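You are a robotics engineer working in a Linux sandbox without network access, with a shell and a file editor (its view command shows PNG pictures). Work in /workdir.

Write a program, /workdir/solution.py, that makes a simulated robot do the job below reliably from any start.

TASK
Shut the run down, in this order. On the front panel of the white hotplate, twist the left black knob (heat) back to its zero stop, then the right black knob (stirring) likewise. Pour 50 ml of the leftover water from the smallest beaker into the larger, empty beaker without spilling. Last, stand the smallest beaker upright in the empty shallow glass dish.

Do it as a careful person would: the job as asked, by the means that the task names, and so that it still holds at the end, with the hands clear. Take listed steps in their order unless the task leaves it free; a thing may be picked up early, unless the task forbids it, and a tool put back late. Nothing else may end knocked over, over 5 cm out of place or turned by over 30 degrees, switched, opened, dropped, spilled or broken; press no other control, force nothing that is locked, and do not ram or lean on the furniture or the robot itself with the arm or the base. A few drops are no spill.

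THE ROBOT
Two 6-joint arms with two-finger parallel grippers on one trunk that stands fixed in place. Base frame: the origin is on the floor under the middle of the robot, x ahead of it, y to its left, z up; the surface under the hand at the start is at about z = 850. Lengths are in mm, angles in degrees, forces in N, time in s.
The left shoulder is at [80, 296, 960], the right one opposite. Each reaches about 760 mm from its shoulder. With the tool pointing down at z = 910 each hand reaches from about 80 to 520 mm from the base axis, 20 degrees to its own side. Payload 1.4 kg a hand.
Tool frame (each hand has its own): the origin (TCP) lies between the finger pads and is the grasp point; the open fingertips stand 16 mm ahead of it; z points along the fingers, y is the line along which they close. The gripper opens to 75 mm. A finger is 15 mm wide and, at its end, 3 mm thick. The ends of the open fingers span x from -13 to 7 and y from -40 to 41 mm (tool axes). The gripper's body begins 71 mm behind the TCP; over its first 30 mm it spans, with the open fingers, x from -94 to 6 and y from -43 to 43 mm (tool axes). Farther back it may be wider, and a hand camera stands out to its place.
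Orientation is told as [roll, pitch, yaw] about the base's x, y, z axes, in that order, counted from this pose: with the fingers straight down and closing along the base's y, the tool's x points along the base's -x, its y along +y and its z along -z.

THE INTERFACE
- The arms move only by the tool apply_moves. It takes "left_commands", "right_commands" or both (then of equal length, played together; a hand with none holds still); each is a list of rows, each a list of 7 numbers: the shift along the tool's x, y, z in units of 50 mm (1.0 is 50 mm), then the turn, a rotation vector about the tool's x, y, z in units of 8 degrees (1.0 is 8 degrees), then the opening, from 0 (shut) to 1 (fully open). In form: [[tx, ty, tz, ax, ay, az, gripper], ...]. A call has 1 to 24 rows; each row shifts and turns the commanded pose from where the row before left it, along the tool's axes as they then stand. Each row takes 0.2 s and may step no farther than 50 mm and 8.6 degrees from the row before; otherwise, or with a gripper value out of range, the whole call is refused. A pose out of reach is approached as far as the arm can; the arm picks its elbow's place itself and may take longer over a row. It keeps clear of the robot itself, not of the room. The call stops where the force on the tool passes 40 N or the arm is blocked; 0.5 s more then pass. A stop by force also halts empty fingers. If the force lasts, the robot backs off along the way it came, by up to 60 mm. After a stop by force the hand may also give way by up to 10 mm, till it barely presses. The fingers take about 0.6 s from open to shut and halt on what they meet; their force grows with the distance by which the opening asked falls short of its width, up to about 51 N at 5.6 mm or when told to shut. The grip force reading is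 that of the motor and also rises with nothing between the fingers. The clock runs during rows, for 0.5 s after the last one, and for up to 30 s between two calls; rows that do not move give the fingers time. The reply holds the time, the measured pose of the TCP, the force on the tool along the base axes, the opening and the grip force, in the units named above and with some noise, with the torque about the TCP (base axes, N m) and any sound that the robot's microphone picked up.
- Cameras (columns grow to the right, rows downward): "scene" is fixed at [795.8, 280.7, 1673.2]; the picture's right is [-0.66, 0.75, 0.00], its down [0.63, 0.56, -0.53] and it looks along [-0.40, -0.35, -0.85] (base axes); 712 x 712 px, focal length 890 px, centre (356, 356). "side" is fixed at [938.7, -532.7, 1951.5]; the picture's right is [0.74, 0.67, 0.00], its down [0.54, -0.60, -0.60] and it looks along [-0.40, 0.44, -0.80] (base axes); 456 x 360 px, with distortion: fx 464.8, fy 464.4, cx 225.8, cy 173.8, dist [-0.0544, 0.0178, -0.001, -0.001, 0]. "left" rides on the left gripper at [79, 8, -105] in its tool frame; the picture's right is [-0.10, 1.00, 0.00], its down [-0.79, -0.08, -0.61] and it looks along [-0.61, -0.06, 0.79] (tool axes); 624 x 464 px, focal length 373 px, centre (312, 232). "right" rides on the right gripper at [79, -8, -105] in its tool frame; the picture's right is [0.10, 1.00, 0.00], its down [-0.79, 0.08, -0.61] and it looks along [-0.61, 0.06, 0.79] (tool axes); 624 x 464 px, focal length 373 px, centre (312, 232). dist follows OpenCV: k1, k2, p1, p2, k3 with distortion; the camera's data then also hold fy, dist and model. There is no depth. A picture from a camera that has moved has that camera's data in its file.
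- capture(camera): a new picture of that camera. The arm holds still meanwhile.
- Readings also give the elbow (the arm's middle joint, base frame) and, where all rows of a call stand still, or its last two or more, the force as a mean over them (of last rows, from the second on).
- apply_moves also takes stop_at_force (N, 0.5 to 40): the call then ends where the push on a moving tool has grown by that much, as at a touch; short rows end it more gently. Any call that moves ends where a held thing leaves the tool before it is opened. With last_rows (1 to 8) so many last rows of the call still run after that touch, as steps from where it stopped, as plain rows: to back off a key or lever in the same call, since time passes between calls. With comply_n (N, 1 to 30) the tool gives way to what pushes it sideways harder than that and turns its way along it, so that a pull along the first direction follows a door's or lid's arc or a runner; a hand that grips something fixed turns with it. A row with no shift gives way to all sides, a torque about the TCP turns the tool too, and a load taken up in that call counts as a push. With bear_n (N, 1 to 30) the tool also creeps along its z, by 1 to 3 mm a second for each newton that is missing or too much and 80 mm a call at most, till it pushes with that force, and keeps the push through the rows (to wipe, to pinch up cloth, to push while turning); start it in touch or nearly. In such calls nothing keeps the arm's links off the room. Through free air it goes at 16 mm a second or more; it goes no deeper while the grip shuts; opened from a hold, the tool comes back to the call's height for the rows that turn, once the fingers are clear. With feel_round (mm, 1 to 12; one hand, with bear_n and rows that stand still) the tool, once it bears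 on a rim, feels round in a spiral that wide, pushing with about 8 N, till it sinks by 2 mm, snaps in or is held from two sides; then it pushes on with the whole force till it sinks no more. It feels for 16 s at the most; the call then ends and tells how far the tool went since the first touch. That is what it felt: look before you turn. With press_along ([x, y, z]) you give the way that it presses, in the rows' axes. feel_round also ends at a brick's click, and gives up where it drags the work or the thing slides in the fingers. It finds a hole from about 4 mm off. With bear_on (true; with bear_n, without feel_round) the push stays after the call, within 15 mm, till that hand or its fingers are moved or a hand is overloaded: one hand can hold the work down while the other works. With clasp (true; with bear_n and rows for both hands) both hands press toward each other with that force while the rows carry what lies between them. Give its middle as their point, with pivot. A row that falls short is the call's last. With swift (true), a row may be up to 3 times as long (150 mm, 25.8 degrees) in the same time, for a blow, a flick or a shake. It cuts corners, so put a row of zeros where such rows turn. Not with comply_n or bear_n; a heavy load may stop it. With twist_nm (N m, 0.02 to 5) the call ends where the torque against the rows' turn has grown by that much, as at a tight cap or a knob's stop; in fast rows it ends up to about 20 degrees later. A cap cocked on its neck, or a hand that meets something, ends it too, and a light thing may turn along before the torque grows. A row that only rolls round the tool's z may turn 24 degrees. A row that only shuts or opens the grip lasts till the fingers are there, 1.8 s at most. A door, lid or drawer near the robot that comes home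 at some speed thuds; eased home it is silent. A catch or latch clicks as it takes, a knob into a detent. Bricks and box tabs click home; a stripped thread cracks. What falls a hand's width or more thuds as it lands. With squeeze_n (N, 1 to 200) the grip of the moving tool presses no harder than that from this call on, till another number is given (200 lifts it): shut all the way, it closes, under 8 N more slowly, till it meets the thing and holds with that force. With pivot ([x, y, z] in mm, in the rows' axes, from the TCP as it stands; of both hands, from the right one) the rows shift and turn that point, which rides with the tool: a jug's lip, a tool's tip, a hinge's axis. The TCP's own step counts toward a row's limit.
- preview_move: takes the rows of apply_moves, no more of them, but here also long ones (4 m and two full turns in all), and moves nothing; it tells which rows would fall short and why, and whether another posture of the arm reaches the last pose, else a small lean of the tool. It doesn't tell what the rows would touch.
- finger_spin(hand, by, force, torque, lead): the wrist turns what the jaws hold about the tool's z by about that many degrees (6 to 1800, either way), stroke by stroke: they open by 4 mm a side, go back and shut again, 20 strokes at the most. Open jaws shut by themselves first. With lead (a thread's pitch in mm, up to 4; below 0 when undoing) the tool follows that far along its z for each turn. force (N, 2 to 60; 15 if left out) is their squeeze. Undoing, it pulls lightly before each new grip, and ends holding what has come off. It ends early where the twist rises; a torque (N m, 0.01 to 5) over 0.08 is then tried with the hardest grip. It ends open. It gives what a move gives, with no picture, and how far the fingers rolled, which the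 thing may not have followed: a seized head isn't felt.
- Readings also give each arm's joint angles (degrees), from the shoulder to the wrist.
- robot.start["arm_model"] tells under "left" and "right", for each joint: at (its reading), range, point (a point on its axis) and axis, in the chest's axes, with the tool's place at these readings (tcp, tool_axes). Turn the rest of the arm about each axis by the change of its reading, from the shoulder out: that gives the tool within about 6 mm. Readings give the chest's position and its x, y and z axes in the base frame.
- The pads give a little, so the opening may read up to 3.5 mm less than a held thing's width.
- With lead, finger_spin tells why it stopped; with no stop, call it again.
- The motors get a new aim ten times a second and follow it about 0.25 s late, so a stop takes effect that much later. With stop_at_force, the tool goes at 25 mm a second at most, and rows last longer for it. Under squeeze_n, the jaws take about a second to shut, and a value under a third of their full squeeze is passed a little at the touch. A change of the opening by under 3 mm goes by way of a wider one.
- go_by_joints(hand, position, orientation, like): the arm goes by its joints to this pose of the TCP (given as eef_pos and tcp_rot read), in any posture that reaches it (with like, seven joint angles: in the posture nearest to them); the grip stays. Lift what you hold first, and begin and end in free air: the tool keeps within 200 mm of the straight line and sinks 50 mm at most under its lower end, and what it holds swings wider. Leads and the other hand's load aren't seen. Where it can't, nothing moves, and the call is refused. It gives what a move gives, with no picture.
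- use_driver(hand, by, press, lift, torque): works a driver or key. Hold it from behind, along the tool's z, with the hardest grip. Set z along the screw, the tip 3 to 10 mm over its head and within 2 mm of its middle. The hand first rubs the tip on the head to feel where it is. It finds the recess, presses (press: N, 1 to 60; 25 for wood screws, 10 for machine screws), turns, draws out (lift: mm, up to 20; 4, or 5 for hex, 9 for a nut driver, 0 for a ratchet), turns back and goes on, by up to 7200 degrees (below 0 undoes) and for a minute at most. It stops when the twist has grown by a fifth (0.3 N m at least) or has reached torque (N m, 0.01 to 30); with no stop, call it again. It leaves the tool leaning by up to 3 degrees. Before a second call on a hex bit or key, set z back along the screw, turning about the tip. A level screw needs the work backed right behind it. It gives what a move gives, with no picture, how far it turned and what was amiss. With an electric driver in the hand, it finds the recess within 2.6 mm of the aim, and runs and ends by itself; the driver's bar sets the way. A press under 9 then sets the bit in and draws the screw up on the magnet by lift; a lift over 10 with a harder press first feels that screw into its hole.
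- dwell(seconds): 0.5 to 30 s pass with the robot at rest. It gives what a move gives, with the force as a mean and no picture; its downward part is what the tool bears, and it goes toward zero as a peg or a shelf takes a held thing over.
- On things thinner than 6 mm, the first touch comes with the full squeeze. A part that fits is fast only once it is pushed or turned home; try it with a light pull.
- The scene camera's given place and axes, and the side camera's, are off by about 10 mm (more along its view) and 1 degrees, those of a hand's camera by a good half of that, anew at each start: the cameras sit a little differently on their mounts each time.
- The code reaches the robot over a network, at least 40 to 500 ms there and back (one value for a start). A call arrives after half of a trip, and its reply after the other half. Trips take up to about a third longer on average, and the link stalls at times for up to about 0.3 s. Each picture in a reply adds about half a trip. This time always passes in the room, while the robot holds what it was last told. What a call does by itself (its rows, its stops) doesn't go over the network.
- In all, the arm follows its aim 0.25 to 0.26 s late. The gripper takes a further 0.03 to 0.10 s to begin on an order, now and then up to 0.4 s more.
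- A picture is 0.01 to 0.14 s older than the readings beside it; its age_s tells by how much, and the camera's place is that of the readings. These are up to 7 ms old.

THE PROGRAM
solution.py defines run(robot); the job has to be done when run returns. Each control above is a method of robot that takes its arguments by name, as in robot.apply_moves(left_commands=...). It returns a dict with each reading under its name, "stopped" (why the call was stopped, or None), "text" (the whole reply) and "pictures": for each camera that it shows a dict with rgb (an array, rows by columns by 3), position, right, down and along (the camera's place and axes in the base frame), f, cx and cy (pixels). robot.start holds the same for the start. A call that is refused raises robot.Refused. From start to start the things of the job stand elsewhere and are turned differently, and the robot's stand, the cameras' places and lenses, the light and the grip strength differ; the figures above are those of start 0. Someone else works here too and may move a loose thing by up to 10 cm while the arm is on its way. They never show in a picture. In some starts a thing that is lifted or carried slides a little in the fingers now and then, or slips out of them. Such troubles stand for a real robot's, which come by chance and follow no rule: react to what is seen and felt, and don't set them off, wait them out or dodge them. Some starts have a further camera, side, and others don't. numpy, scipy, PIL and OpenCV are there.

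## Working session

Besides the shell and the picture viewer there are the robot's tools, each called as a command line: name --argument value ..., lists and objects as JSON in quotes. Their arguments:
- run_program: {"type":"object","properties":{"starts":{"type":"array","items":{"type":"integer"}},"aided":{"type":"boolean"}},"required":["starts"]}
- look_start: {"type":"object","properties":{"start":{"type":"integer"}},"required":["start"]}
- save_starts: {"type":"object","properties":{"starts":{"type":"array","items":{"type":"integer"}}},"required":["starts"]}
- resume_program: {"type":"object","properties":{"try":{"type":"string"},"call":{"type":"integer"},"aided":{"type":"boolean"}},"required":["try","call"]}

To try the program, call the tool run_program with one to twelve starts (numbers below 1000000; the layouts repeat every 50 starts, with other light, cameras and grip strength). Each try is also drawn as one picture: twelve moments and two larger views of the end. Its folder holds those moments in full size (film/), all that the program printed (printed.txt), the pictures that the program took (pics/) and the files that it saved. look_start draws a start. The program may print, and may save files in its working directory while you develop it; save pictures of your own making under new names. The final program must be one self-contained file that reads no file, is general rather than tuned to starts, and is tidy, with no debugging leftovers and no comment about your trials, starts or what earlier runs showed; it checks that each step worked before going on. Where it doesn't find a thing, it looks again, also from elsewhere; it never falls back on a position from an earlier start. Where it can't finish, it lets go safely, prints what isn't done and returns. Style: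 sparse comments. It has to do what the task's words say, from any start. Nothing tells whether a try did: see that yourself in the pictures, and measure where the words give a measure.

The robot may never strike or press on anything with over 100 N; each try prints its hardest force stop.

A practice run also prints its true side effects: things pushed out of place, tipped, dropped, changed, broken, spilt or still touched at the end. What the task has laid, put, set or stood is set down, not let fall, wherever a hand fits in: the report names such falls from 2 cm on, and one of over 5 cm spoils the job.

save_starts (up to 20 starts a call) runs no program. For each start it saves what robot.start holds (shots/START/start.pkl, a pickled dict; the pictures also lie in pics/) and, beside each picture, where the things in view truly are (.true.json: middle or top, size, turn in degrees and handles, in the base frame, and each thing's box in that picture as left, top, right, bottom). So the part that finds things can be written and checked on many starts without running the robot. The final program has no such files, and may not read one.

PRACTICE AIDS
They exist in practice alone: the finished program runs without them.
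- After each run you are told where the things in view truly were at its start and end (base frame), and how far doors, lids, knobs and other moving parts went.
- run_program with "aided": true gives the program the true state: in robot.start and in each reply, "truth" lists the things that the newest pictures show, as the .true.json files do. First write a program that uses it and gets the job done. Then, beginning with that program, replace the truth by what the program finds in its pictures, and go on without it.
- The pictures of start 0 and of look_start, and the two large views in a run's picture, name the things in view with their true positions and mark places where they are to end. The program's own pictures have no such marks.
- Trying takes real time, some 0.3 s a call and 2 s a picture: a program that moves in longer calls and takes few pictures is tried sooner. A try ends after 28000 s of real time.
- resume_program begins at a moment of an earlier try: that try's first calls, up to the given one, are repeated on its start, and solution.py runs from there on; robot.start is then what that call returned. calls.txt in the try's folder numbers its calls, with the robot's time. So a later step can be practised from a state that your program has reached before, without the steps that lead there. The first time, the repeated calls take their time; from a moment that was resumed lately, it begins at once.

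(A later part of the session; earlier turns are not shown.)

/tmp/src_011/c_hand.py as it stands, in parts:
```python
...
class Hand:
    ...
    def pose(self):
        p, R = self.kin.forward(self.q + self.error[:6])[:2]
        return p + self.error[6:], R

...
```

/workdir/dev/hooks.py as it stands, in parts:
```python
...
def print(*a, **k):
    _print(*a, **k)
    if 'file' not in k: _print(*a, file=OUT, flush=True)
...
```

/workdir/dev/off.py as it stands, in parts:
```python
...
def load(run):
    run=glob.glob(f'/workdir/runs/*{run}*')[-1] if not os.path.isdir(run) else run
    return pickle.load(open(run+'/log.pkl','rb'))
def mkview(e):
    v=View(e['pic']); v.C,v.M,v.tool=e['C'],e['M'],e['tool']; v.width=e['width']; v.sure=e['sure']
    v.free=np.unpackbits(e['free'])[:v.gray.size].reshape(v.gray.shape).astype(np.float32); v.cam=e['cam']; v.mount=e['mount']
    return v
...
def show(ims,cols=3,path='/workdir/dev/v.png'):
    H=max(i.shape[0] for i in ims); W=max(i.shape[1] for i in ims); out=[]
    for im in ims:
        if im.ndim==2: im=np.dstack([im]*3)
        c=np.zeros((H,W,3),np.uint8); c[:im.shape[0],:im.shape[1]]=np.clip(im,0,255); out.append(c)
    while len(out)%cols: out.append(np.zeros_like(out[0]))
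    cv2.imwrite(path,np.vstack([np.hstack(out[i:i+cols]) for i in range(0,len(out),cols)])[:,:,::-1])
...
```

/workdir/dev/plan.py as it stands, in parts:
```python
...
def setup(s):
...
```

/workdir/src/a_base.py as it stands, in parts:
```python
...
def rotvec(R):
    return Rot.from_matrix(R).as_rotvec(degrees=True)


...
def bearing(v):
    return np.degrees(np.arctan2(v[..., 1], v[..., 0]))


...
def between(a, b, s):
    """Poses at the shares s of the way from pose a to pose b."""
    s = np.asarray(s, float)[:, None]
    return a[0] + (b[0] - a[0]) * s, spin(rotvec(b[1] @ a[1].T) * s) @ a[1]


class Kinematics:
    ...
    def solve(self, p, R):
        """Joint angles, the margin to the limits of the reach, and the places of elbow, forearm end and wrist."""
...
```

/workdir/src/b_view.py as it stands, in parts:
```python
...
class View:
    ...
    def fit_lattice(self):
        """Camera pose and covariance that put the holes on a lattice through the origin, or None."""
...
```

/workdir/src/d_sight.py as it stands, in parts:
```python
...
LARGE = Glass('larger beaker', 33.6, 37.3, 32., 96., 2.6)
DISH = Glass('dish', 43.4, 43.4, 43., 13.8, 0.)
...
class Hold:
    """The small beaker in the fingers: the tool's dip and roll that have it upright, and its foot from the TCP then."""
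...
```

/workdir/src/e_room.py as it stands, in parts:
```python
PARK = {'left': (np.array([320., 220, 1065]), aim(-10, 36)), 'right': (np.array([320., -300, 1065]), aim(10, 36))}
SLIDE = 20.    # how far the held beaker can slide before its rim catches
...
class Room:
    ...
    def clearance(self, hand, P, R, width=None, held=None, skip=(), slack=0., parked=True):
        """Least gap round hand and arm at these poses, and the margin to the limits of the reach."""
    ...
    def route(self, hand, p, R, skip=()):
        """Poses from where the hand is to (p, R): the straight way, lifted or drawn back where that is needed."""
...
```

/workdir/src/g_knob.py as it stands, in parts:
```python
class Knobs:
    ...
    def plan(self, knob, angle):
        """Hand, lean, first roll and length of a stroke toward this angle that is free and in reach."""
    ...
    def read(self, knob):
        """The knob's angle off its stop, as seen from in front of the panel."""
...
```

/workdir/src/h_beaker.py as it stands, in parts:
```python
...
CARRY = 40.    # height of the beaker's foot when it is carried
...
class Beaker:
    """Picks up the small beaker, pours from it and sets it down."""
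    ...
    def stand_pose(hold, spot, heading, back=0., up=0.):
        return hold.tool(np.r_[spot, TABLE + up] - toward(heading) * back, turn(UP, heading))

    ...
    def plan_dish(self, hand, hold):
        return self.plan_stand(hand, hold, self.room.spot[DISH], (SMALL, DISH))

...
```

```bash
cd /workdir && for f in runs/*/trace.txt; do awk -v f=$f '/^  hold/{h=$2" "$3" "$4" "$5} /^  pour /{print f, $0, h}' $f; done | cut -c1-120 | tail -42
```

```text
runs/011_start58/trace.txt   pour right 42.24 45 Hold(30.5,[ 6.7 0.5 -50.
runs/012_start53/trace.txt   pour right 32.81 45 Hold(40.9,[ -2.2 0.5 -39.8])
runs/012_start53/trace.txt   pour right 33.19 45 Hold(40.9,[ -5.2 1. -39.2])
runs/012_start53/trace.txt   pour right 32.47 45 Hold(40.9,[ -3.7 0.5 -38.6])
runs/012_start53/trace.txt   pour right 32.66 45 Hold(40.9,[ -5.2 0.5 -40.7])
runs/012_start53/trace.txt   pour right 32.47 45 Hold(40.9,[ -3.7 0.5 -38.3])
runs/012_start53/trace.txt   pour right 32.82 45 Hold(40.9,[ -3.7 0.5 -38.3])
runs/012_start53/trace.txt   pour right 32.54 45 Hold(40.9,[ -3.7 0.5 -38.3])
runs/012_start53/trace.txt   pour right 32.59 45 Hold(40.9,[ -3.2 0.5 -38.3])
runs/012_start62/trace.txt   pour left -11.18 55 Hold(40.9,[ 2.2 -1. -41.
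runs/012_start70/trace.txt   pour right 49.53 45 Hold(29.8,[ 7.5 0.5 -51.8])
runs/012_start83/trace.txt   pour right 37.62 45 Hold(36.4,[ 3.3 -0.5 -31.3])
runs/012_start85/trace.txt   pour left -19.83 65 Hold(35.9,[ 2.2 -0.5 -39.8])
runs/013_start76/trace.txt   pour right 46.02 65 Hold(40.8,[ 0.1 1. -40.2])
runs/014_start270/trace.txt   pour right -0.44 -55 Hold(35.9,[ 1.2 -1. -41.3])
runs/014_start320/trace.txt   pour right 39.56 55 Hold(36.1,[ 2.1 -0.5 -39.8])
runs/014_start370/trace.txt   pour right 39.55 55 Hold(36.2,[ 3. -0.5 -38.4])
runs/014_start420/trace.txt   pour right 59.48 45 Hold(35.7,[ 4.4 -1. -40.4])
runs/014_start470/trace.txt   pour right 39.51 55 Hold(35.9,[ 1.4 0.5 -40.8])
runs/015_start161/trace.txt   pour right 28.58 45 Hold(41.0,[ 1.3 1. -39.1])
runs/015_start168/trace.txt   pour left -23.51 55 Hold(41.5,[ 1.5 -1. -36.
runs/015_start174/trace.txt   pour right 38.91 45 Hold(40.8,[ -0.4 1. -39.9])
runs/015_start178/trace.txt   pour right 12.87 45 Hold(36.2,[ 2.7 -0.5 -40.5])
runs/015_start180/trace.txt   pour right 35.02 45 Hold(40.8,[ -0. -0.5 -40.9])
runs/015_start181/trace.txt   pour right 47.74 45 Hold(40.9,[ 0.5 0. -42.1])
runs/015_start186/trace.txt   pour right 35.36 45 Hold(41.0,[ 1.9 0. -37.7])
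runs/015_start186/trace.txt   pour right 17.32 45 Hold(41.0,[ 2.4 0.5 -37.7])
runs/015_start189/trace.txt   pour right 38.97 45 Hold(41.0,[ 0.3 -0.5 -41.5])
runs/016_start0/trace.txt   pour right 12.90 45 Hold(40.9,0,[ 0.7 0. -41.1])
runs/016_start18/trace.txt   pour left -83.60 -45 Hold(40.8,0,[ 2.4 -0.5 -40.
runs/016_start31/trace.txt   pour right 37.64 45 Hold(41.4,0,[ 3.4 0. -35.4])
runs/016_start4/trace.txt   pour right 22.76 45 Hold(40.8,0,[ 3.7 0.5 -39.8])
runs/017_start18/trace.txt   pour left -23.67 55 Hold(40.8,0,[ 2.1 0. -42.
runs/017_start186/trace.txt   pour right 35.54 45 Hold(41.7,0,[ 5.3 0. -29.3])
runs/017_start30/trace.txt   pour right 35.21 45 Hold(40.9,0,[ 2.1 -1. -40.5])
runs/017_start53/trace.txt   pour right 2.83 65 Hold(36.0,0,[ -0.6 0. -40.6])
runs/017_start62/trace.txt   pour left -31.25 65 Hold(40.7,0,[ 0.2 0. -41.5])
runs/017_start70/trace.txt   pour right 39.58 55 Hold(36.3,0,[ 1.8 -0.5 -35.6])
runs/017_start70/trace.txt   pour right 39.58 55 Hold(36.2,0,[ 3.6 0.5 -39.
runs/017_start77/trace.txt   pour right 23.50 85 Hold(35.8,0,[ 0.5 0. -40.5])
runs/017_start9/trace.txt   pour right 4.35 -45 Hold(35.7,0,[ 2.9 0. -40.9])
runs/017_start9/trace.txt   pour right 24.52 45 Hold(31.7,2,[ 2.4 -0.5 -40.8])
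```

```bash
cd /workdir && for s in 70 9; do echo == $s; grep -n -E "refit|Starting|pour |pick|relay|poured|MOVED|STOP|SOUND|panel None" runs/017_start$s/trace.txt | cut -c1-220; done; echo == 18; grep -n -B4 -E "Starting" runs/017_start18/trace.txt | cut -c1-200
```

```text
== 70
231:  pick 60.05 left Hold(47.0,0,[  3.   0. -40.]) -13.77
263:  relay 69.41 [565.  75.] -24.01
287:  pick 123.21 right Hold(36.0,0,[  3.   0. -40.]) 36.65
325:  pour right 39.58 55
339:  refit Hold(36.3,0,[ -0.7  -1.5 -34.1]) 0.12 Hold(44.3,5,[  1.3   0.5 -63.5]) 0.34
341:Starting the step over: the beaker has slid in the fingers.
343:  relay 71.49 [ 540. -250.] 5.96
365:  pick 123.21 right Hold(36.0,0,[  3.   0. -40.]) 6.20
395:  refit Hold(36.2,0,[  1.9   0.5 -38.8]) 0.14 Hold(31.2,0,[  2.4  -0.5 -36.2]) 0.21
396:  refit Hold(36.2,0,[  1.9   0.5 -38.8]) 0.14 Hold(44.2,-5,[  5.4   0.  -62.4]) 0.52
398:Starting the step over: the beaker has slid in the fingers.
400:  relay 71.83 [ 540. -250.] 5.96
423:  pick 123.21 right Hold(36.0,0,[  3.   0. -40.]) 5.89
454:  pour right 39.58 55
486:  poured 28.96 0.48
503:  poured 49.07 0.48
546:Done, with about 49 ml poured.
== 9
153:  panel None 0.12
154:Starting the step over: the hotplate does not show where it was.
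216:  panel None 0.11
217:Starting the step over: the hotplate does not show where it was.
239:  panel None 0.08
240:Starting the step over: the hotplate does not show where it was.
318:  pick 90.97 right Hold(36.0,0,[  3.   0. -40.]) -40.37
351:  pour right 4.35 -45
382:  refit Hold(35.7,0,[ -1.1  -1.  -40. ]) 0.44 Hold(33.7,2,[  0.9  -0.5 -39.5]) 0.54
383:  refit Hold(35.7,0,[ -1.1  -1.  -40. ]) 0.44 Hold(33.7,3,[  0.9  -1.  -39.5]) 0.54
390:  refit Hold(35.7,0,[  1.9  -2.  -40. ]) 0.45 Hold(35.7,3,[  2.9  -0.5 -40.3]) 0.54
391:  refit Hold(35.7,0,[  1.9  -2.  -40. ]) 0.45 Hold(35.7,3,[  2.9  -0.5 -40.3]) 0.54
396:  poured 24.81 -1.31
400:  refit Hold(35.7,0,[  1.9  -2.  -40. ]) 0.38 Hold(31.7,2,[  2.4  -0.5 -40.8]) 0.53
401:  refit Hold(35.7,0,[  1.9  -2.  -40. ]) 0.38 Hold(31.7,2,[  2.4  -0.5 -40.8]) 0.53
405:Starting the step over: the beaker has slid in the fingers.
406:  pour right 24.52 45
431:  refit Hold(31.7,2,[  1.9  -0.5 -41.1]) 0.38 Hold(35.7,3,[  1.9  -0.5 -39.8]) 0.47
432:  refit Hold(31.7,2,[  1.9  -0.5 -41.1]) 0.38 Hold(35.7,3,[  1.9  -0.5 -40. ]) 0.48
444:  refit Hold(31.7,2,[ -0.6  -1.5 -39. ]) 0.40 Hold(34.7,3,[  3.9   0.  -39.7]) 0.47
449:  poured 50.11 -0.15
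451:  relay 49.75 [ 390. -150.] 24.43
470:  TRUTH MOVED small beaker [393.0, -140.0, 887.0] [396.0, -138.0, 887.0] call 243
484:Starting the step over: the small beaker has been moved.
487:  pick 108.00 left Hold(41.0,0,[  3.   0. -40.]) -51.48
559:Done, with about 50 ml poured.
== 18
237-  hold Hold(40.8,0,[  1.6  -1.5 -40.8]) 0.42 centre [421.6  47.6 927.6] tilt 0.53 err [ 3.6 -5.4 -0.4] true tilt 2
238-  track larger beaker [474.  -90.5] c 0.24 seen 0.46 err [2.  0.5] 
239-  track dish [418.5  48.5] c 0.43 seen 0.19 err [-1.5 -1.5] TARGET
240-  search dish [397.5 -35. ] c 0.15 seen 0.65 err [-22.5 -85. ] 
241:Starting the step over: the dish does not show where it was.
--
270-  hold Hold(40.8,0,[  2.6  -2.  -41.4]) 0.45 centre [423.1  44.3 930.1] tilt 0.64 err [ 4.1 -6.7 -0.9] true tilt 2
271-  track larger beaker [474. -97.] c 0.32 seen 0.49 err [ 2. -6.] 
272-  track dish [420.5  48. ] c 0.48 seen 0.18 err [ 0.5 -2. ] TARGET
273-  search dish [390. -55.] c 0.15 seen 0.61 err [ -30. -105.] 
274:Starting the step over: the dish does not show where it was.
--
301-  hold Hold(40.8,0,[  2.1  -2.  -41.1]) 0.45 centre [422.   45.8 929.7] tilt 0.77 err [ 4.  -6.2 -1.3] true tilt 2
302-  track larger beaker [473.5 -97. ] c 0.27 seen 0.49 err [ 1.5 -6. ] 
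303-  track dish [420.  49.] c 0.45 seen 0.17 err [ 0. -1.] TARGET
304-  search dish [398. -37.] c 0.14 seen 0.60 err [-22. -87.] 
305:Starting the step over: the dish does not show where it was.
```

```bash
cd /workdir && grep -n -A32 "^  pick" runs/017_start186/trace.txt | grep -v -E "watch|scene" | cut -c1-200; grep -n -E "^  (pick|taker|relay|pour )" runs/017_start53/trace.txt; sed -n 146,156p runs/017_start9/trace.txt | cut -c1-200;  grep -n -E "panel|knob|stroke" runs/017_start9/trace.txt | cut -c1-200
```

```text
178:  pick 121.71 right Hold(41.0,0,[  3.   0. -40.]) 30.87
179-      c99 t164.5 right rows 13 p [463.7 -37.9 971.6] qerr [ 0.1  0.2 -0.5  0.3 -0.3  0. ] bias [ 0.1  0.1 -0.1 -0.   0.1 -0.1] F [-3.8 -2.9 -1.3] w 75.2
184-      c101 t166.6 right rows 5 p [499.   27.  951.1] qerr [-0.  -0.1  0.2  0.1  0.2  0.1] bias [ 0.1  0.2 -0.3  0.1  0.  -0.1] F [-5.8 -5.8 -1.4] w 75.2
185-[38] c102 t167 look right sure True score 103 jump [ 2.3 -1.3  0.1] [-0.4  0.  -0.1] tcp [501.5  25.4 950.6]
186-  track small beaker [572.  70.] c 0.60 seen 1.00 err [-7.  3.] TARGET
187-  track dish [460.5  54.5] c 0.16 seen 0.24 err [0.5 0.5] 
192-      c104 t169.7 right rows 9 p [522.3  40.  891.1] qerr [ 0.   0.1  0.2 -0.4 -0.1 -0. ] bias [ 0.1  0.2 -0.2  0.1  0.1 -0. ] F [-4.9 -2.8  0.5] w 75.2
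193-[40] c105 t170 look right sure True score 54 jump [-0.1  0.4 -0.3] [0.  0.  0.3] tcp [521.8  40.9 890.7]
194-  track small beaker [574.5  71. ] c 0.51 seen 1.00 err [-4.5  4. ] TARGET
195-  track dish [450.   54.5] c 0.55 seen 0.44 err [-10.    0.5] 
200-      c107 t172.8 right rows 8 p [571.2  71.2 891.1] qerr [-0.2 -0.   0.2 -0.1 -0.2 -0. ] bias [ 0.1  0.2 -0.2 -0.   0.1 -0.1] F [-9.5 -7.3 -1.1] w 75.2
201-      c108 t173.9 right rows 2 p [572.1  70.8 890.6] qerr [-0.1 -0.1  0.2  0.1 -0.1  0. ] bias [ 0.   0.2 -0.1 -0.1 -0.  -0.1] F [0.2 1.5 2.2] w 75.2
202-[42] c109 t174 look right sure True score 45 jump [-0.3  1.  -0.3] [ 0.  0. -0.] tcp [571.8  71.8 890.3]
203-  track small beaker [573.   69.5] c 0.60 seen 1.00 err [-6.   2.5] TARGET
204-      c110 t175.3 right rows 2 p [569.1  67.7 881.1] qerr [-0.1 -0.7 -0.3  0.2 -0.2 -0. ] bias [-0.1  0.1  0.  -0.  -0.1 -0.1] F [ 3.3  4.6 -0.1] w 75.2
205-      c111 t177.8 right rows 6 p [569.3  67.4 880.5] qerr [ 0.1 -0.7 -0.5  0.4  0.3  0. ] bias [-0.1 -0.2 -0.1  0.1 -0.2 -0.1] F [1.9 1.3 0.6] w 51.2
206-  closed 51.20
207-      c112 t180.1 right rows 8 p [570.8  68.  922. ] qerr [ 0.1  0.2 -0.4  0.8  0.2  0.1] bias [-0.1 -0.2 -0.1  0.1 -0.2 -0.1] F [ 1.8  2.4 -2.9] w 51.2
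208-[43] c113 t180 look right sure True score 71 jump [-0.8  1.  -1.2] [-0.2  0.2 -0.1] tcp [570.1  68.8 920.1]
209-  hold Hold(41.7,0,[  5.3   0.  -29.3]) 0.53 centre [574.6  71.5 926.3] tilt 0.39 err [-5.4  3.5  0.3] true tilt 1
210-  pour right 35.54 45
123:  taker 49.75 right Hold(41.0,0,[  3.   0. -40.])
124:  pick 115.47 right Hold(36.0,0,[  3.   0. -40.]) 36.69
157:  pour right 2.83 65
231:  relay 64.91 [415. 100.] 48.41
[31] scene
  watch larger beaker False [-6. 28.] 0.49 0.49 1.00
  watch small beaker False [-4.5 25.5] 0.44 0.45 1.00
  watch dish False [-9.5 24. ] 0.33 0.51 0.29
      c86 t127.1 left rows 11 p [603.4 162.1 985.1] qerr [-0.1  3.7 -8.3  4.5 -0.2 -0.1] bias [ 0.  -0.1  0.1 -0.3  0.  -0. ] F [ 4.7 -2.3  1.7] w 74.8
[32] c87 t127 look left sure False score 84 jump [0. 0. 0.] [0. 0. 0.] tcp [603.4 162.1 985.1]
  track dish [613.  139.5] c -0.01 seen 0.30 err [ 12.  -11.5] 
  panel None 0.12
Starting the step over: the hotplate does not show where it was.
      c88 t128.9 left rows 4 p [596.6 164.8 991.4] qerr [ 0.1  2.6 -6.3  2.8  0.1 -0. ] bias [-0.   1.4 -2.5  1.5 -0.  -0. ] F [ 0.3  0.6 -0.7] w 74.8
      c89 t132.8 left rows 16 p [ 321.4  219.2 1064.8] qerr [ 0.  -2.4  2.5 -2.4  0.1  0.2] bias [ 0.   2.4 -2.5  2.5  0.  -0. ] F [ 2.9 -0.9  4. ] w 74.8
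28:  panel (array([722. , 159. , 914.5]), -0.5, array([ 3. , -6. , -0.5])) 0.59
29:  knob heat 90.00 ridge 0.69 true 90.0 90.0
30:  stroke left 25.00 60.00 104.00
45:  panel (array([721.5, 158. , 912. ]), 0.5, array([ 2.5, -7. , -3. ])) 0.58
52:  panel (array([721.5, 158. , 911.5]), 0.5, array([ 2.5, -7. , -3.5])) 0.5
72:  panel (array([723.5, 158.5, 913.5]), -0.5, array([ 5.5, -6.5, -1.5])) 0.59
73:  knob heat -2.00 ridge 0.80 true -0.0 90.0
77:  panel (array([723. , 158.5, 914.5]), 0.0, array([ 5. , -6.5, -0.5])) 0.59
78:  knob stirring 90.00 ridge 0.68 true -0.0 90.0
79:  stroke left 25.00 40.00 52.00
88:  panel (array([721.5, 158.5, 914. ]), 1.0, array([ 3.5, -6.5, -1. ])) 0.55
97:  panel (array([721., 159., 914.]), 0.0, array([ 3., -6., -1.])) 0.51
116:  panel (array([723., 159., 914.]), -0.5, array([ 5., -6., -1.])) 0.58
117:  knob stirring 34.00 ridge 0.69 true 0.0 37.6
118:  stroke left 25.00 35.00 48.00
127:  panel (array([721. , 158.5, 914. ]), 0.5, array([ 3. , -6.5, -1. ])) 0.56
134:  panel (array([722., 158., 914.]), 0.0, array([ 4., -7., -1.])) 0.53
153:  panel None 0.12
175:  panel (array([722.5, 158.5, 914. ]), 0.5, array([ 4.5, -6.5, -1. ])) 0.64
176:  knob stirring 0.00 ridge 0.91 true 0.0 -0.0
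177:  stroke left 25.00 15.00 19.00
186:  panel (array([721.5, 158. , 914.5]), 0.5, array([ 3.5, -7. , -0.5])) 0.49
195:  panel (array([721.5, 158. , 914.5]), 0.0, array([ 3.5, -7. , -0.5])) 0.45
216:  panel None 0.11
239:  panel None 0.08
261:  panel (array([722., 159., 914.]), 0.0, array([ 4., -6., -1.])) 0.65
262:  knob stirring 0.00 ridge 0.91 true 0.0 -0.0
263:  stroke left 25.00 10.00 19.00
272:  panel (array([721. , 158.5, 916. ]), -0.5, array([ 3. , -6.5,  1. ])) 0.47
279:  panel (array([721. , 159. , 914.5]), -0.5, array([ 3. , -6. , -0.5])) 0.47
298:  panel (array([712. , 160. , 900.5]), -2.0, array([ -6. ,  -5. , -14.5])) 0.49
299:  knob stirring -2.00 ridge 0.85 true 0.0 -0.0
```

```bash
cd /workdir && sed -n '118,158p;196,218p;280,300p' runs/017_start9/trace.txt | grep -v -E "watch|scene" | cut -c1-200; grep -E "^ *8[4-8]\b" runs/017_start9/calls.txt | cut -c1-300
```

```text
  stroke left 25.00 35.00 48.00
      c70 t106.2 left rows 6 p [638.1 153.3 953.3] qerr [-0.  -2.2  0.2 -1.7 -0.2 -0. ] bias [-0.1  2.4 -2.5  2.5 -0.1 -0.1] F [-0.8  0.1 -1.6] w 74.5
      c72 t108.4 left rows 7 p [691.  140.  947.8] qerr [ 0.1 -1.5  2.5 -2.2  0.2  0.3] bias [-0.1  1.6 -2.4  1.8 -0.1 -0.1] F [ 3.2 -1.7  0.4] w 74.5
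      c73 t109.8 left rows 3 p [691.8 139.5 947. ] qerr [ 0.1 -1.6  2.2 -1.6  0.2  0.2] bias [-0.   1.  -1.4  0.9 -0.1  0. ] F [ 1.2 -0.7  1.9] w 39.5
[27] c74 t110 look left sure True score 44 jump [-1.3  0.1 -3.4] [0.1 0.7 0.1] tcp [690.5 139.7 942.2]
  panel (array([721. , 158.5, 914. ]), 0.5, array([ 3. , -6.5, -1. ])) 0.56
      c76 t111.7 left rows 3 p [696.7 137.5 940.2] qerr [-0.  -0.7  1.6 -1.7  0.2 -0. ] bias [-0.   1.  -1.4  0.9 -0.1  0. ] F [-3.1  0.9  0.7] w 39.5
[29] c77 t112 look left sure True score 37 jump [0.1 1.8 0.3] [ 0.2 -0.2  0.1] tcp [697.  139.6 940.5]
  panel (array([722., 158., 914.]), 0.0, array([ 4., -7., -1.])) 0.53
      c79 t113.7 left rows 4 p [706.6 138.4 927.2] qerr [-0.  -0.6  1.  -0.9 -0.2 -0. ] bias [-0.   0.7 -0.8  0.3  0.   0. ] F [-9.   2.9 -0.3] w 39.5
      c80 t116.5 left rows 6 p [709.  138.1 930.4] qerr [ 0.1 -0.5  1.1 -0.2  0.3  0.2] bias [-0.   0.5 -0.3 -0.1 -0.1 -0. ] F [-1.9  0.7  0.4] w 23.0
  gripped 23.00
      c81 t119.6 left rows 12 p [706.9 133.8 929.4] qerr [ 0.1 -0.1  0.2  0.3  0.3  0.7] bias [-0.   0.5 -0.3 -0.1 -0.1 -0. ] F [-12.7   4.   -0.2] w 22.7
      c82 t120.9 left rows 3 p [706.6 134.1 928.6] qerr [ 0.1 -0.2  0.3  0.   0.1  0.1] bias [-0.   0.5 -0.3 -0.1 -0.1 -0. ] F [-12.8   4.6  -1.7] w 39.8
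      c83 t122.7 left rows 6 p [691.1 134.8 943.7] qerr [ 0.2 -1.4  1.  -0.5  0.2 -0. ] bias [-0.   0.5 -0.3 -0.1 -0.1 -0. ] F [ 7.4 -2.1 -0.2] w 39.8
      c84 t124.1 left rows 3 p [688.7 135.6 942.6] qerr [ 0.2 -0.6 -0.6  0.3  0.2  0. ] bias [ 0.  -0.1  0.1 -0.3  0.  -0. ] F [ 6.3 -1.6  0.1] w 74.8
      c86 t127.1 left rows 11 p [603.4 162.1 985.1] qerr [-0.1  3.7 -8.3  4.5 -0.2 -0.1] bias [ 0.  -0.1  0.1 -0.3  0.  -0. ] F [ 4.7 -2.3  1.7] w 74.8
[32] c87 t127 look left sure False score 84 jump [0. 0. 0.] [0. 0. 0.] tcp [603.4 162.1 985.1]
  track dish [613.  139.5] c -0.01 seen 0.30 err [ 12.  -11.5] 
  panel None 0.12
Starting the step over: the hotplate does not show where it was.
      c88 t128.9 left rows 4 p [596.6 164.8 991.4] qerr [ 0.1  2.6 -6.3  2.8  0.1 -0. ] bias [-0.   1.4 -2.5  1.5 -0.  -0. ] F [ 0.3  0.6 -0.7] w 74.8
      c89 t132.8 left rows 16 p [ 321.4  219.2 1064.8] qerr [ 0.  -2.4  2.5 -2.4  0.1  0.2] bias [ 0.   2.4 -2.5  2.5  0.  -0. ] F [ 2.9 -0.9  4. ] w 74.8
      c90 t134.9 right rows 7 p [ 330.4 -270.2 1058.6] qerr [ 0.1 -0.2 -0.1  0.1  0.1  0. ] bias [ 0.1  0.1 -0.1  0.   0.   0.1] F [-3.8 -0.8 -3.8] w 75.0
[33] c91 t135 look right sure True score 170 jump [ 0.6  0.2 -0. ] [ 0.2 -0.1 -0. ] tcp [ 331.1 -269.8 1058.8]
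      c113 t165.6 left rows 4 p [705.6 136.8 934.2] qerr [ 0.1  0.3  0.4 -0.4  0.1  0. ] bias [-0.1  0.  -0.5  0.2 -0.1 -0.1] F [-8.3  1.4 -0.3] w 39.8
      c114 t166.6 left rows 2 p [706.1 138.8 931.3] qerr [ 0.2  0.3 -0.2  0.4 -0.   0.2] bias [-0.1  0.2 -0.3 -0.  -0.  -0.1] F [-4.7  1.5  0. ] w 39.8
      c115 t167.6 left rows 2 p [705.2 135.7 931.3] qerr [-0.1  0.3 -0.2  0.3 -0.   0.1] bias [-0.   0.3 -0.4  0.2 -0.   0. ] F [-4.   1.5 -0.3] w 39.8
      c116 t170.6 left rows 6 p [705.5 135.7 930.4] qerr [-0.1 -0.   0.3 -0.1 -0.2 -0.2] bias [-0.1  0.5 -0.5  0.3 -0.1  0.1] F [-5.8  2.7 -0.6] w 22.7
  gripped 22.70
      c117 t172.3 left rows 6 p [703.9 134.7 929.9] qerr [ 0.   0.2  0.3 -0.7  0.4  0.7] bias [-0.1  0.5 -0.5  0.3 -0.1  0.1] F [-3.5  1.3  0.9] w 22.4
      c118 t173.7 left rows 3 p [704.1 134.2 930.1] qerr [ 0.1  0.2  0.1 -0.5  0.5 -0. ] bias [-0.1  0.5 -0.5  0.3 -0.1  0.1] F [-2.   0.2  1.6] w 39.5
      c119 t175.5 left rows 6 p [688.3 134.3 946.1] qerr [ 0.1 -1.2  0.7 -0.4  0.4  0.1] bias [-0.1  0.5 -0.5  0.3 -0.1  0.1] F [ 8.3 -3.3  0.4] w 39.5
      c120 t177.1 left rows 3 p [687.6 133.9 945.3] qerr [ 0.1 -1.2  0.8 -0.6  0.2 -0.4] bias [ 0.  -0.  -0.2  0.2  0.1  0.1] F [ 6.1 -1.5  0.7] w 75.0
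      c122 t180.0 left rows 11 p [602.7 160.3 984.9] qerr [-0.   4.  -8.9  4.5 -0.1 -0. ] bias [ 0.  -0.  -0.2  0.2  0.1  0.1] F [ 5.1 -2.9  1. ] w 75.0
[45] c123 t180 look left sure False score 77 jump [0. 0. 0.] [0. 0. 0.] tcp [602.7 160.3 984.9]
  track dish [612.  150.5] c 0.09 seen 0.30 err [11.  -0.5] 
  panel None 0.11
Starting the step over: the hotplate does not show where it was.
      c124 t181.9 left rows 4 p [596.  162.6 990.5] qerr [ 0.1  2.4 -6.1  2.7  0.1 -0. ] bias [-0.   1.6 -2.5  2.   0.1  0.1] F [ 3.3 -1.2  0.2] w 75.0
      c161 t242.6 left rows 5 p [702.9 135.7 929.3] qerr [-0.1  0.2 -0.1 -0.3 -0.  -0.1] bias [ 0.1  0.3 -0.3  0.2  0.2 -0. ] F [-6.8  1.3 -0.7] w 40.0
      c162 t243.6 left rows 2 p [703.7 136.3 927.6] qerr [-0.  -0.1  0.2 -0.4  0.2 -0. ] bias [ 0.   0.4 -0.3  0.1  0.2 -0. ] F [-7.5  1.6  0.2] w 40.0
      c163 t246.6 left rows 6 p [705.  136.9 928. ] qerr [ 0.  -0.2  0.3 -0.   0.1  0.1] bias [ 0.   0.3 -0.2 -0.1  0.2 -0. ] F [-2.5  1.2  0.3] w 22.7
  gripped 22.70
      c164 t248.3 left rows 6 p [703.1 133.3 927.3] qerr [-0.1  0.1 -0.3  0.1  0.6  0.9] bias [ 0.   0.3 -0.2 -0.1  0.2 -0. ] F [-6.6  1.6 -0.5] w 22.4
      c165 t249.7 left rows 3 p [705.1 133.2 928.6] qerr [-0.1 -0.4  0.9 -0.5  0.2  0.1] bias [ 0.   0.3 -0.2 -0.1  0.2 -0. ] F [ 0.  -0.2  1.1] w 39.5
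      c166 t251.5 left rows 6 p [689.4 133.8 943.4] qerr [ 0.1 -1.1  0.1  0.5 -0.1 -0. ] bias [ 0.   0.3 -0.2 -0.1  0.2 -0. ] F [ 8.8 -1.3 -0.6] w 39.5
      c167 t252.8 left rows 3 p [687.7 134.4 941.5] qerr [ 0.1 -1.1  0.2 -0.2 -0.1 -0. ] bias [ 0.  -0.1 -0.2  0.1  0.2 -0. ] F [ 1.5 -0.1 -2. ] w 74.5
      c169 t255.4 left rows 9 p [608.  160.8 993.6] qerr [ 0.   3.2 -6.1  3.7 -0.   0.1] bias [ 0.  -0.1 -0.2  0.1  0.2 -0. ] F [ 4.3 -1.4  0.4] w 74.5
[64] c170 t255 look left sure False score 81 jump [0. 0. 0.] [0. 0. 0.] tcp [608.  160.8 993.6]
  panel (array([712. , 160. , 900.5]), -2.0, array([ -6. ,  -5. , -14.5])) 0.49
  knob stirring -2.00 ridge 0.85 true 0.0 -0.0
      c171 t260.1 left rows 17 p [ 322.5  220.3 1073.7] qerr [ 0.1 -1.1  2.5 -1.4 -0.1  0.1] bias [ 0.1  1.2 -2.5  1.6  0.2  0. ] F [2.6 1.8 2.5] w 74.5
84 124.1 s apply_moves
85 124.2 s capture
86 127.1 s apply_moves
87 127.2 s capture
88 128.9 s apply_moves
```

```bash
cd /workdir && cat > /tmp/a.py <<'E'
exec(open('/workdir/dev/off.py').read())
d=load('017_start9'); L=d['log']
ims=[]
for i,e in enumerate(L):
    if e['cam']=='left' and 'C' in e and abs(e['p'][0]-608)<12 and abs(e['p'][2]-990)<15:
        v=mkview(e); f=v.fit_lattice()
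        print(i,e['sure'],e['q'],e['p'],'age',e['pic'].get('age_s'),'C',v.C, 'rot',rotvec(f[1]@v.M.T),'dC',f[0]-v.C, e['error'])
        ims.append(v.rgb)
show(ims[:6],3)
E
python /tmp/a.py; sed -n 20,29p runs/017_start9/trace.txt | cut -c1-200;sed -n 66,72p runs/017_start9/trace.txt | cut -c1-200; sed -n 110,116p runs/017_start9/trace.txt | cut -c1-200
```

```text
9 True [15.4 60.4 13.8 73.7 99.2 10.8] [604.6 159.7 993.4] age 0.029 C [ 491.7  167.9 1035.3] rot [-0.   0.3 -0.1] dC [12.4 -6.2  1.3] [ 0.2 -0.4  1.7 -2.8 -0.8  2.  -3.3 -3.4  3.9]
17 True [15.3 56.8 18.7 72.1 99.4  9.9] [605.  162.1 998.1] age 0.039 C [ 486.7  174.9 1046.3] rot [-0.  -0.2 -0. ] dC [10.2 -6.  -0.3] [ 0.  -0.7  0.7 -2.4 -0.7  2.2 -3.4 -1.7  0.8]
18 True [15.4 58.1 19.3 71.2 98.9 10.3] [606.  161.7 990.9] age 0.027 C [ 487.9  172.9 1031.6] rot [-0.  -0.1  0. ] dC [10.5 -6.2 -0.5] [-0.  -0.5  0.7 -1.9 -0.7  2.2 -4.4 -1.1 -0.4]
25 True [15.4 54.9 24.3 67.9 99.5 11. ] [603.6 161.3 994. ] age 0.052 C [ 488.2  170.2 1037.8] rot [-0.  -0.1  0. ] dC [10.6 -6.5 -0.4] [ 0.3 -0.6  0.5 -2.2 -0.8  2.1 -4.3 -0.7 -0.4]
32 False [15.5 57.3 21.4 70.1 99.1 10.5] [603.4 162.1 985.1] age 0.053 C [ 487.7  171.9 1029.4] rot [-0.9 -3.  -0.1] dC [-36.2  15.3   9.7] [ 0.2 -0.4  0.7 -2.  -0.6  2.1 -4.4 -0.2 -0.4]
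38 True [15.1 57.7 17.2 72.2 99.1 10.5] [ 603.5  161.6 1002.9] age 0.033 C [ 489.5  171.8 1044.5] rot [-0.   0.2 -0. ] dC [12.  -6.1  0.8] [ 0.1 -0.6  1.1 -2.8 -0.8  2.  -4.  -3.7  1.7]
45 False [15.6 57.4 21.1 70.7 99.6 11.5] [602.7 160.3 984.9] age 0.043 C [ 487.1  168.  1029.9] rot [-1.  -3.2 -0.3] dC [-37.3  17.1  10.4] [-0.1 -0.4  1.6 -2.8 -0.7  1.9 -5.2 -3.8  2.7]
51 False [15.5 60.9 15.3 73.9 99.4 10.9] [602.8 159.4 981.4] age 0.037 C [ 487.7  167.8 1027.5] rot [-1.2 -3.3 -0.5] dC [-34.7  18.7  10.9] [ 0.  -0.6  1.4 -2.9 -0.6  2.  -6.2 -4.4  2.9]
57 True [15.5 59.2 15.9 72.7 99.1 10.8] [605.  158.5 995.8] age 0.025 C [ 492.9  167.1 1043.2] rot [-0.1  0.1 -0.1] dC [11.6 -6.   0.6] [-0.2 -1.5  2.2 -4.2 -1.   1.7 -4.3 -6.   5.1]
64 False [15.2 58.8 16.8 72.3 99.4 10.7] [608.  160.8 993.6] age 0.053 C [ 491.6  169.9 1036.2] rot [-0.7 -2.2  0. ] dC [-13.7  19.3   6.7] [-0.2 -0.9  3.1 -4.  -1.   1.7 -5.1 -6.3  5.9]
  survey small beaker [526.5 -86. ] c 0.67 seen 3.93 err [ 1.5 -6. ] 
  survey dish [603.  144.5] c 0.52 seen 3.72 err [ 2.  -6.5] 
[8] scene
  watch larger beaker True [-6. 28.] 0.49 None 1.00
  watch small beaker True [-4.5 25.5] 0.45 None 1.00
  watch dish True [-9.5 21.5] 0.51 None 1.00
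      c23 t43.1 left rows 15 p [604.6 159.7 993.4] qerr [-0.1  0.2  0.2  0.9 -0.1  0. ] bias [ 0.1  0.2 -0.3  0.1  0.1  0.1] F [-2.7  0.4  1.6] w 75.0
[9] c24 t43 look left sure True score 94 jump [ 3.9 -0.9  0.5] [ 0.   0.7 -0.2] tcp [607.9 158.3 992.4]
  panel (array([722. , 159. , 914.5]), -0.5, array([ 3. , -6. , -0.5])) 0.59
  knob heat 90.00 ridge 0.69 true 90.0 90.0
[16] scene
  watch larger beaker False [-6. 28.] 0.48 0.49 1.00
  watch small beaker False [-5.  25.5] 0.45 0.45 1.00
  watch dish False [-13.5  17.5] -0.10 0.51 0.00
      c45 t74.3 left rows 12 p [605.  162.1 998.1] qerr [-0.   3.9 -6.4  3.3 -0.1  0.1] bias [ 0.  -0.5  0.4 -0.2 -0.1 -0.1] F [-2.2  2.2  0.6] w 75.0
[17] c46 t74 look left sure True score 93 jump [-2.   2.8  5.6] [ 0.2 -0.8  0.1] tcp [ 603.6  165.1 1005.4]
  panel (array([723.5, 158.5, 913.5]), -0.5, array([ 5.5, -6.5, -1.5])) 0.59
[24] scene
  watch larger beaker False [-6. 28.] 0.49 0.49 1.00
  watch small beaker False [-4.5 25.5] 0.44 0.45 1.00
  watch dish False [-10.   22.5] 0.42 0.51 0.33
      c68 t103.5 left rows 11 p [603.6 161.3 994. ] qerr [ -0.    6.  -11.2   6.5  -0.1  -0.1] bias [-0.1  0.  -0.6  0.5 -0.  -0.1] F [ 5.  -1.3  1.1] w 74.5
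[25] c69 t104 look left sure True score 93 jump [ 1.3 -0.1  2.2] [-0.2 -0.8 -0.1] tcp [605.5 161.  997.9]
  panel (array([723., 159., 914.]), -0.5, array([ 5., -6., -1.])) 0.58
```

View /workdir/dev/v.png

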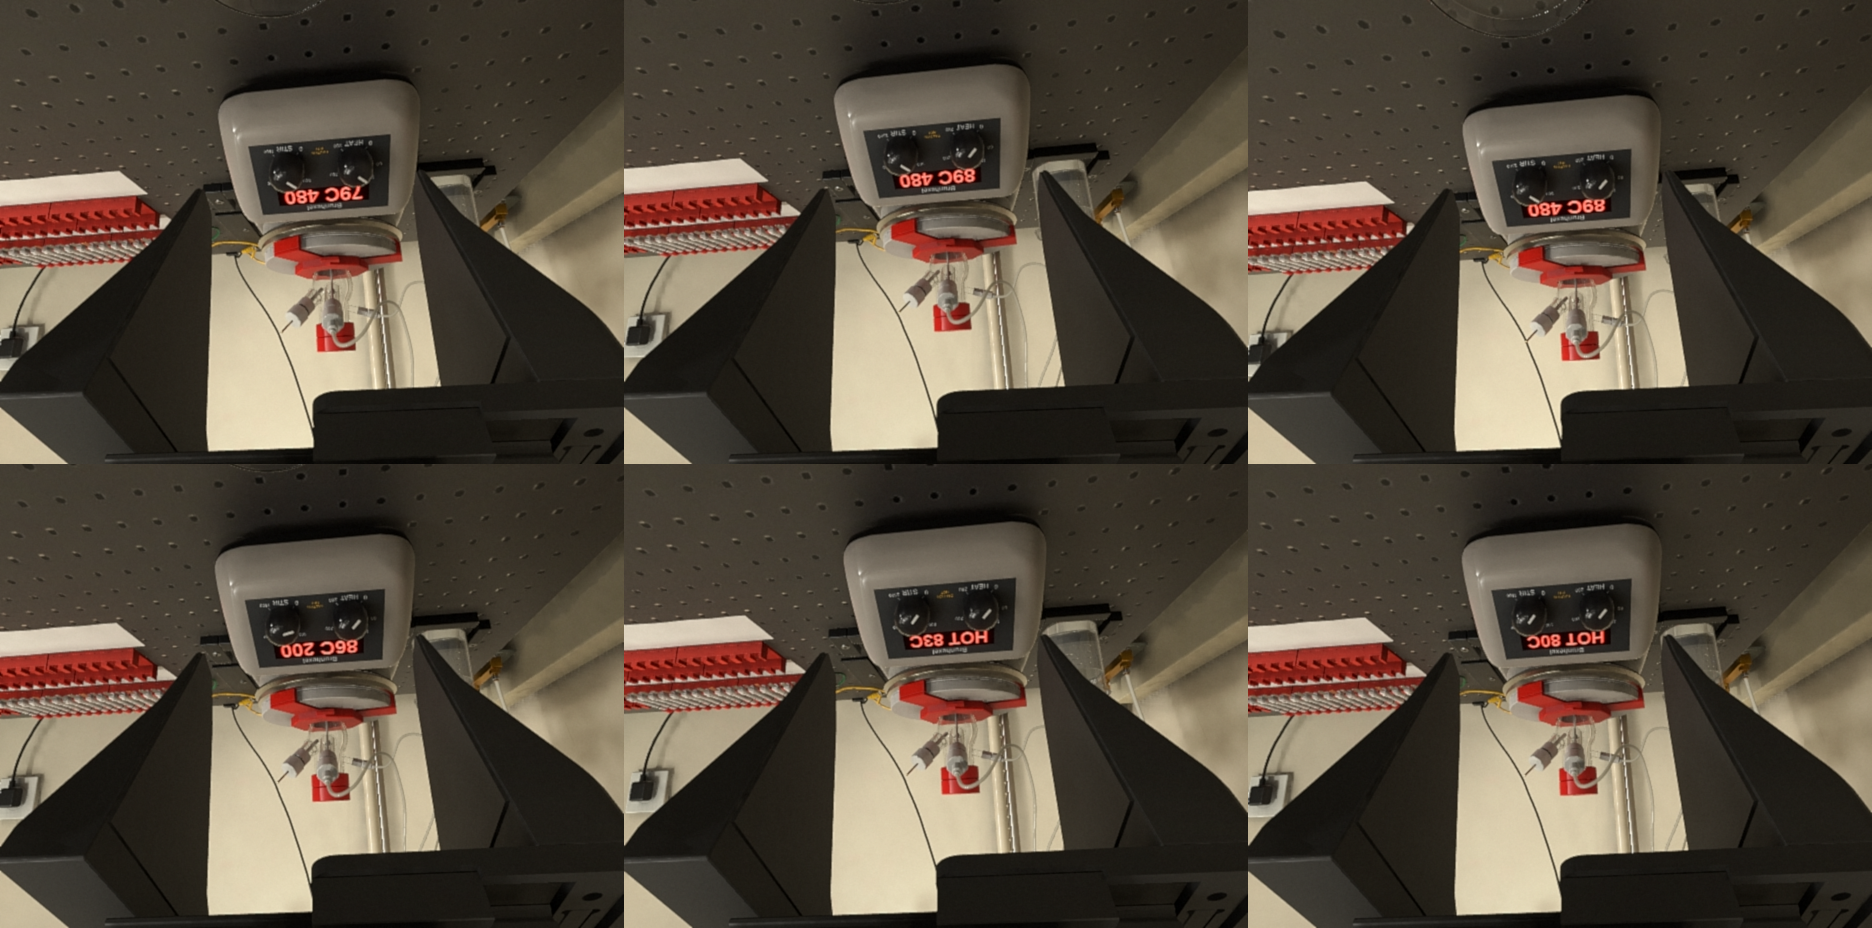

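```bash
cd /workdir && cat > /tmp/b.py <<'E'
exec(open('dev/plan.py').read().split("if __name__")[0])
d=load('017_start53'); L=d['log']
b=setup(3); B=Beaker(b); B.at_first=68
l,r=b.hands
e=L[52]; r.error=e['error']; r.q=e['q']; r.width=51; r.held=Hold(36,(0.4,0,-40))
el=[x for x in L if x['cam']=='left' and 'error' in x][-1]; l.error=el['error']; l.q=l.solve(*PARK['left'])[0]
b.room.spot={LARGE:np.array([460,-209.]),DISH:np.array([425.5,243])}
print(B.plan_dish(r,r.held))
heading=bearing(r.pose[1][:,2]); print(heading)
p,R=B.stand_pose(r.held,b.room.spot[DISH],heading,0,CARRY)
P,RR=between(r.pose,(p,R),np.linspace(0,1,7))
print(b.room.clearance(r,P,RR,held=r.held,slack=SLIDE,parked=False))
print(b.room.clearance(r,P,RR,held=r.held,slack=0,parked=False))
try: print(b.room.route(r,p,R)[0])
except Trouble as t: print(t)
E
python /tmp/b.py; grep " left rows" runs/017_start53/trace.txt | tail -2 | cut -c1-150
```

```text
(np.float64(27.94023240432943), np.float64(76.05501649294055))
75.1076464632122
(array([13.9, 10.3,  6.5,  4.5,  4.7,  7. ,  4.2]), array([40.3, 35.5, 30.6, 25.6, 20.5, 15.3, 10. ]))
(array([13.9, 10.3,  6.5,  4.5,  4.7,  7. , 11.1]), array([40.3, 35.5, 30.6, 25.6, 20.5, 15.3, 10. ]))
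[[410.2 176.  946.2]
 [413.2 189.3 942.9]
 [416.3 202.6 939.7]
 [419.3 216.  936.5]
 [422.3 229.3 933.2]
 [425.4 242.6 930. ]]
      c69 t118.1 left rows 8 p [ 338.8   80.5 1059.8] qerr [-0.1  0.5 -0.6  0.3 -0.1  0. ] bias [ 0.4 -0.1  0.1 -0.   0.3  0.2] F [-3.5  5.  -4.8] w 7
      c71 t120.8 left rows 7 p [ 328.5  210.1 1059.9] qerr [-0.   0.2 -0.1 -0.2  0.2  0.2] bias [ 0.4  0.1 -0.1  0.1  0.3  0.2] F [-2.3  1.3 -3.8] w 7
```

```bash
cd /workdir && sed -n '345,475p' runs/017_start9/trace.txt | grep -E "hold|tilt |level|down|closed|MOVED|track small" | cut -c1-170
```

```text
  closed 51.80
  hold Hold(35.7,0,[  2.9   0.  -40.9]) 0.45 centre [529.9 -88.6 921.3] tilt 0.31 err [ 3.9 -8.6 -0.7] true tilt 1
  hold Hold(35.7,0,[  2.4   0.  -40.9]) 0.51 centre [ 379.1 -131.9 1006.4] tilt 0.44 err [ 4.1 -5.9  0.4] true tilt 0
  hold Hold(35.7,0,[  2.9   0.  -40.9]) 0.50 centre [ 449.4 -127.6  980.6] tilt 0.19 err [ 4.4 -6.6 -0.4] true tilt 0
  level [(67.0, 0.84), (99.8, 0.09), (79.2, -0.09), (93.2, -0.13)]
  tilt 38.15 37.70
  hold Hold(35.7,0,[  1.4   0.  -41.5]) 0.43 centre [ 473.7 -150.1  996.7] tilt 37.70 err [ 2.7 -5.1 -1.3] true tilt 37
  tilt 62.63 62.49
  hold Hold(35.7,0,[ -1.1  -1.  -40. ]) 0.44 centre [ 474.4 -153.   986.9] tilt 62.42 err [ 1.4 -6.   0.9] true tilt 61
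  tilt 0 0.27
  hold Hold(35.7,0,[  1.9  -2.  -40. ]) 0.45 centre [ 450.4 -129.3  970.9] tilt 0.26 err [ 3.4 -6.3 -0.1] true tilt 2
  level [(42.2, 0.84), (35.2, 0.42), (27.9, 0.23)]
  tilt 38.15 38.00
  hold Hold(31.7,2,[  2.4  -0.5 -40.8]) 0.53 centre [ 474.4 -147.6  998.3] tilt 39.53 err [ 3.4 -4.6 -1.7] true tilt 36
  tilt 0 0.09
  hold Hold(31.7,2,[  3.4   0.  -41.1]) 0.43 centre [ 417.8 -293.3  995.7] tilt 0.42 err [ 3.8 -3.3 -1.3] true tilt 4
  hold Hold(31.7,2,[  4.9  -0.5 -40.5]) 0.42 centre [ 488.3 -264.2  970.9] tilt 0.19 err [ 5.3 -3.2 -0.1] true tilt 4
  level [(43.4, 0.85), (34.7, -0.19)]
  tilt 38.15 38.12
  hold Hold(31.7,2,[  1.9  -0.5 -41.1]) 0.38 centre [ 499.4 -225.8  998.3] tilt 38.15 err [ 2.4 -4.8 -1.7] true tilt 35
  tilt 74.48 74.75
  hold Hold(31.7,2,[ -0.6  -1.5 -40.5]) 0.43 centre [ 502.5 -223.6  988.8] tilt 74.70 err [ 1.5 -5.6  0.8] true tilt 72
  tilt 0 0.40
  hold Hold(31.7,2,[ -0.6  -1.5 -39. ]) 0.40 centre [ 491.3 -261.1  975. ] tilt 0.57 err [ 1.3 -7.1  1. ] true tilt 5
  level [(16.9, 0.68), (6.1, 0.35), (22.4, 0.1)]
  hold Hold(31.7,2,[  0.4  -1.5 -39.3]) 0.30 centre [ 390.7 -152.2  924.6] tilt 0.31 err [ 1.7 -7.2  0.6] true tilt 4
  down [3.4 1.6 2.1] [ 0.2 -0.5  1.8]
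  TRUTH MOVED small beaker [393.0, -140.0, 887.0] [396.0, -138.0, 887.0] call 243
  down [6.3 4.  2.8] [ 0.8 -1.3  3.1]
  down [9.7 5.2 2.8] [-0.6 -0.9  4.6]
```

```bash
cd /workdir && cat dev/site.py; ls runs/017_start62/film; python - <<'E'
import cv2,numpy as np
ims=[cv2.imread(f'/workdir/runs/017_start{s}/film.png')[600:1000] for s in (53,62,18)]
cv2.imwrite('/workdir/dev/v.png',np.vstack(ims))
E
```

```text
exec(open('dev/off.py').read())
ims=[]
for run in sys.argv[1:]:
    d=glob.glob(f'/workdir/runs/*{run}')[-1]
    e=[e for e in load(d)['log'] if e['tag']=='site'][0]; v=mkview(e); s=e['spot']
    g=span(95,0.5); Pn=np.stack(np.broadcast_arrays(s[0]-g[:,None],s[1]-g,TABLE),-1)
    im=sample(v.rgb,v.project(Pn)); im=(255*np.clip(im/150.,0,1)**(1/1.1)).astype(np.uint8)
    cv2.putText(im,run,(5,20),0,.7,(0,255,0),2); ims.append(im)
    import re
    T=open(d+'/trace.txt').read()
    print(run,re.findall(r'  pour (.*)',T),re.findall(r'VARIANT (.*)',T),'tilt',[x for x in re.findall(r'hold Hold.* tilt (\S+) err.*tilt (\S+)',T) if float(x[0])>50],'level',re.findall(r'level \[(\(.*?\))',T))
show(ims,4)
00_0s.png
01_23s.png
02_53s.png
03_81s.png
04_96s.png
05_117s.png
06_133s.png
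07_167s.png
08_194s.png
09_243s.png
10_273s.png
11_297s.png
```

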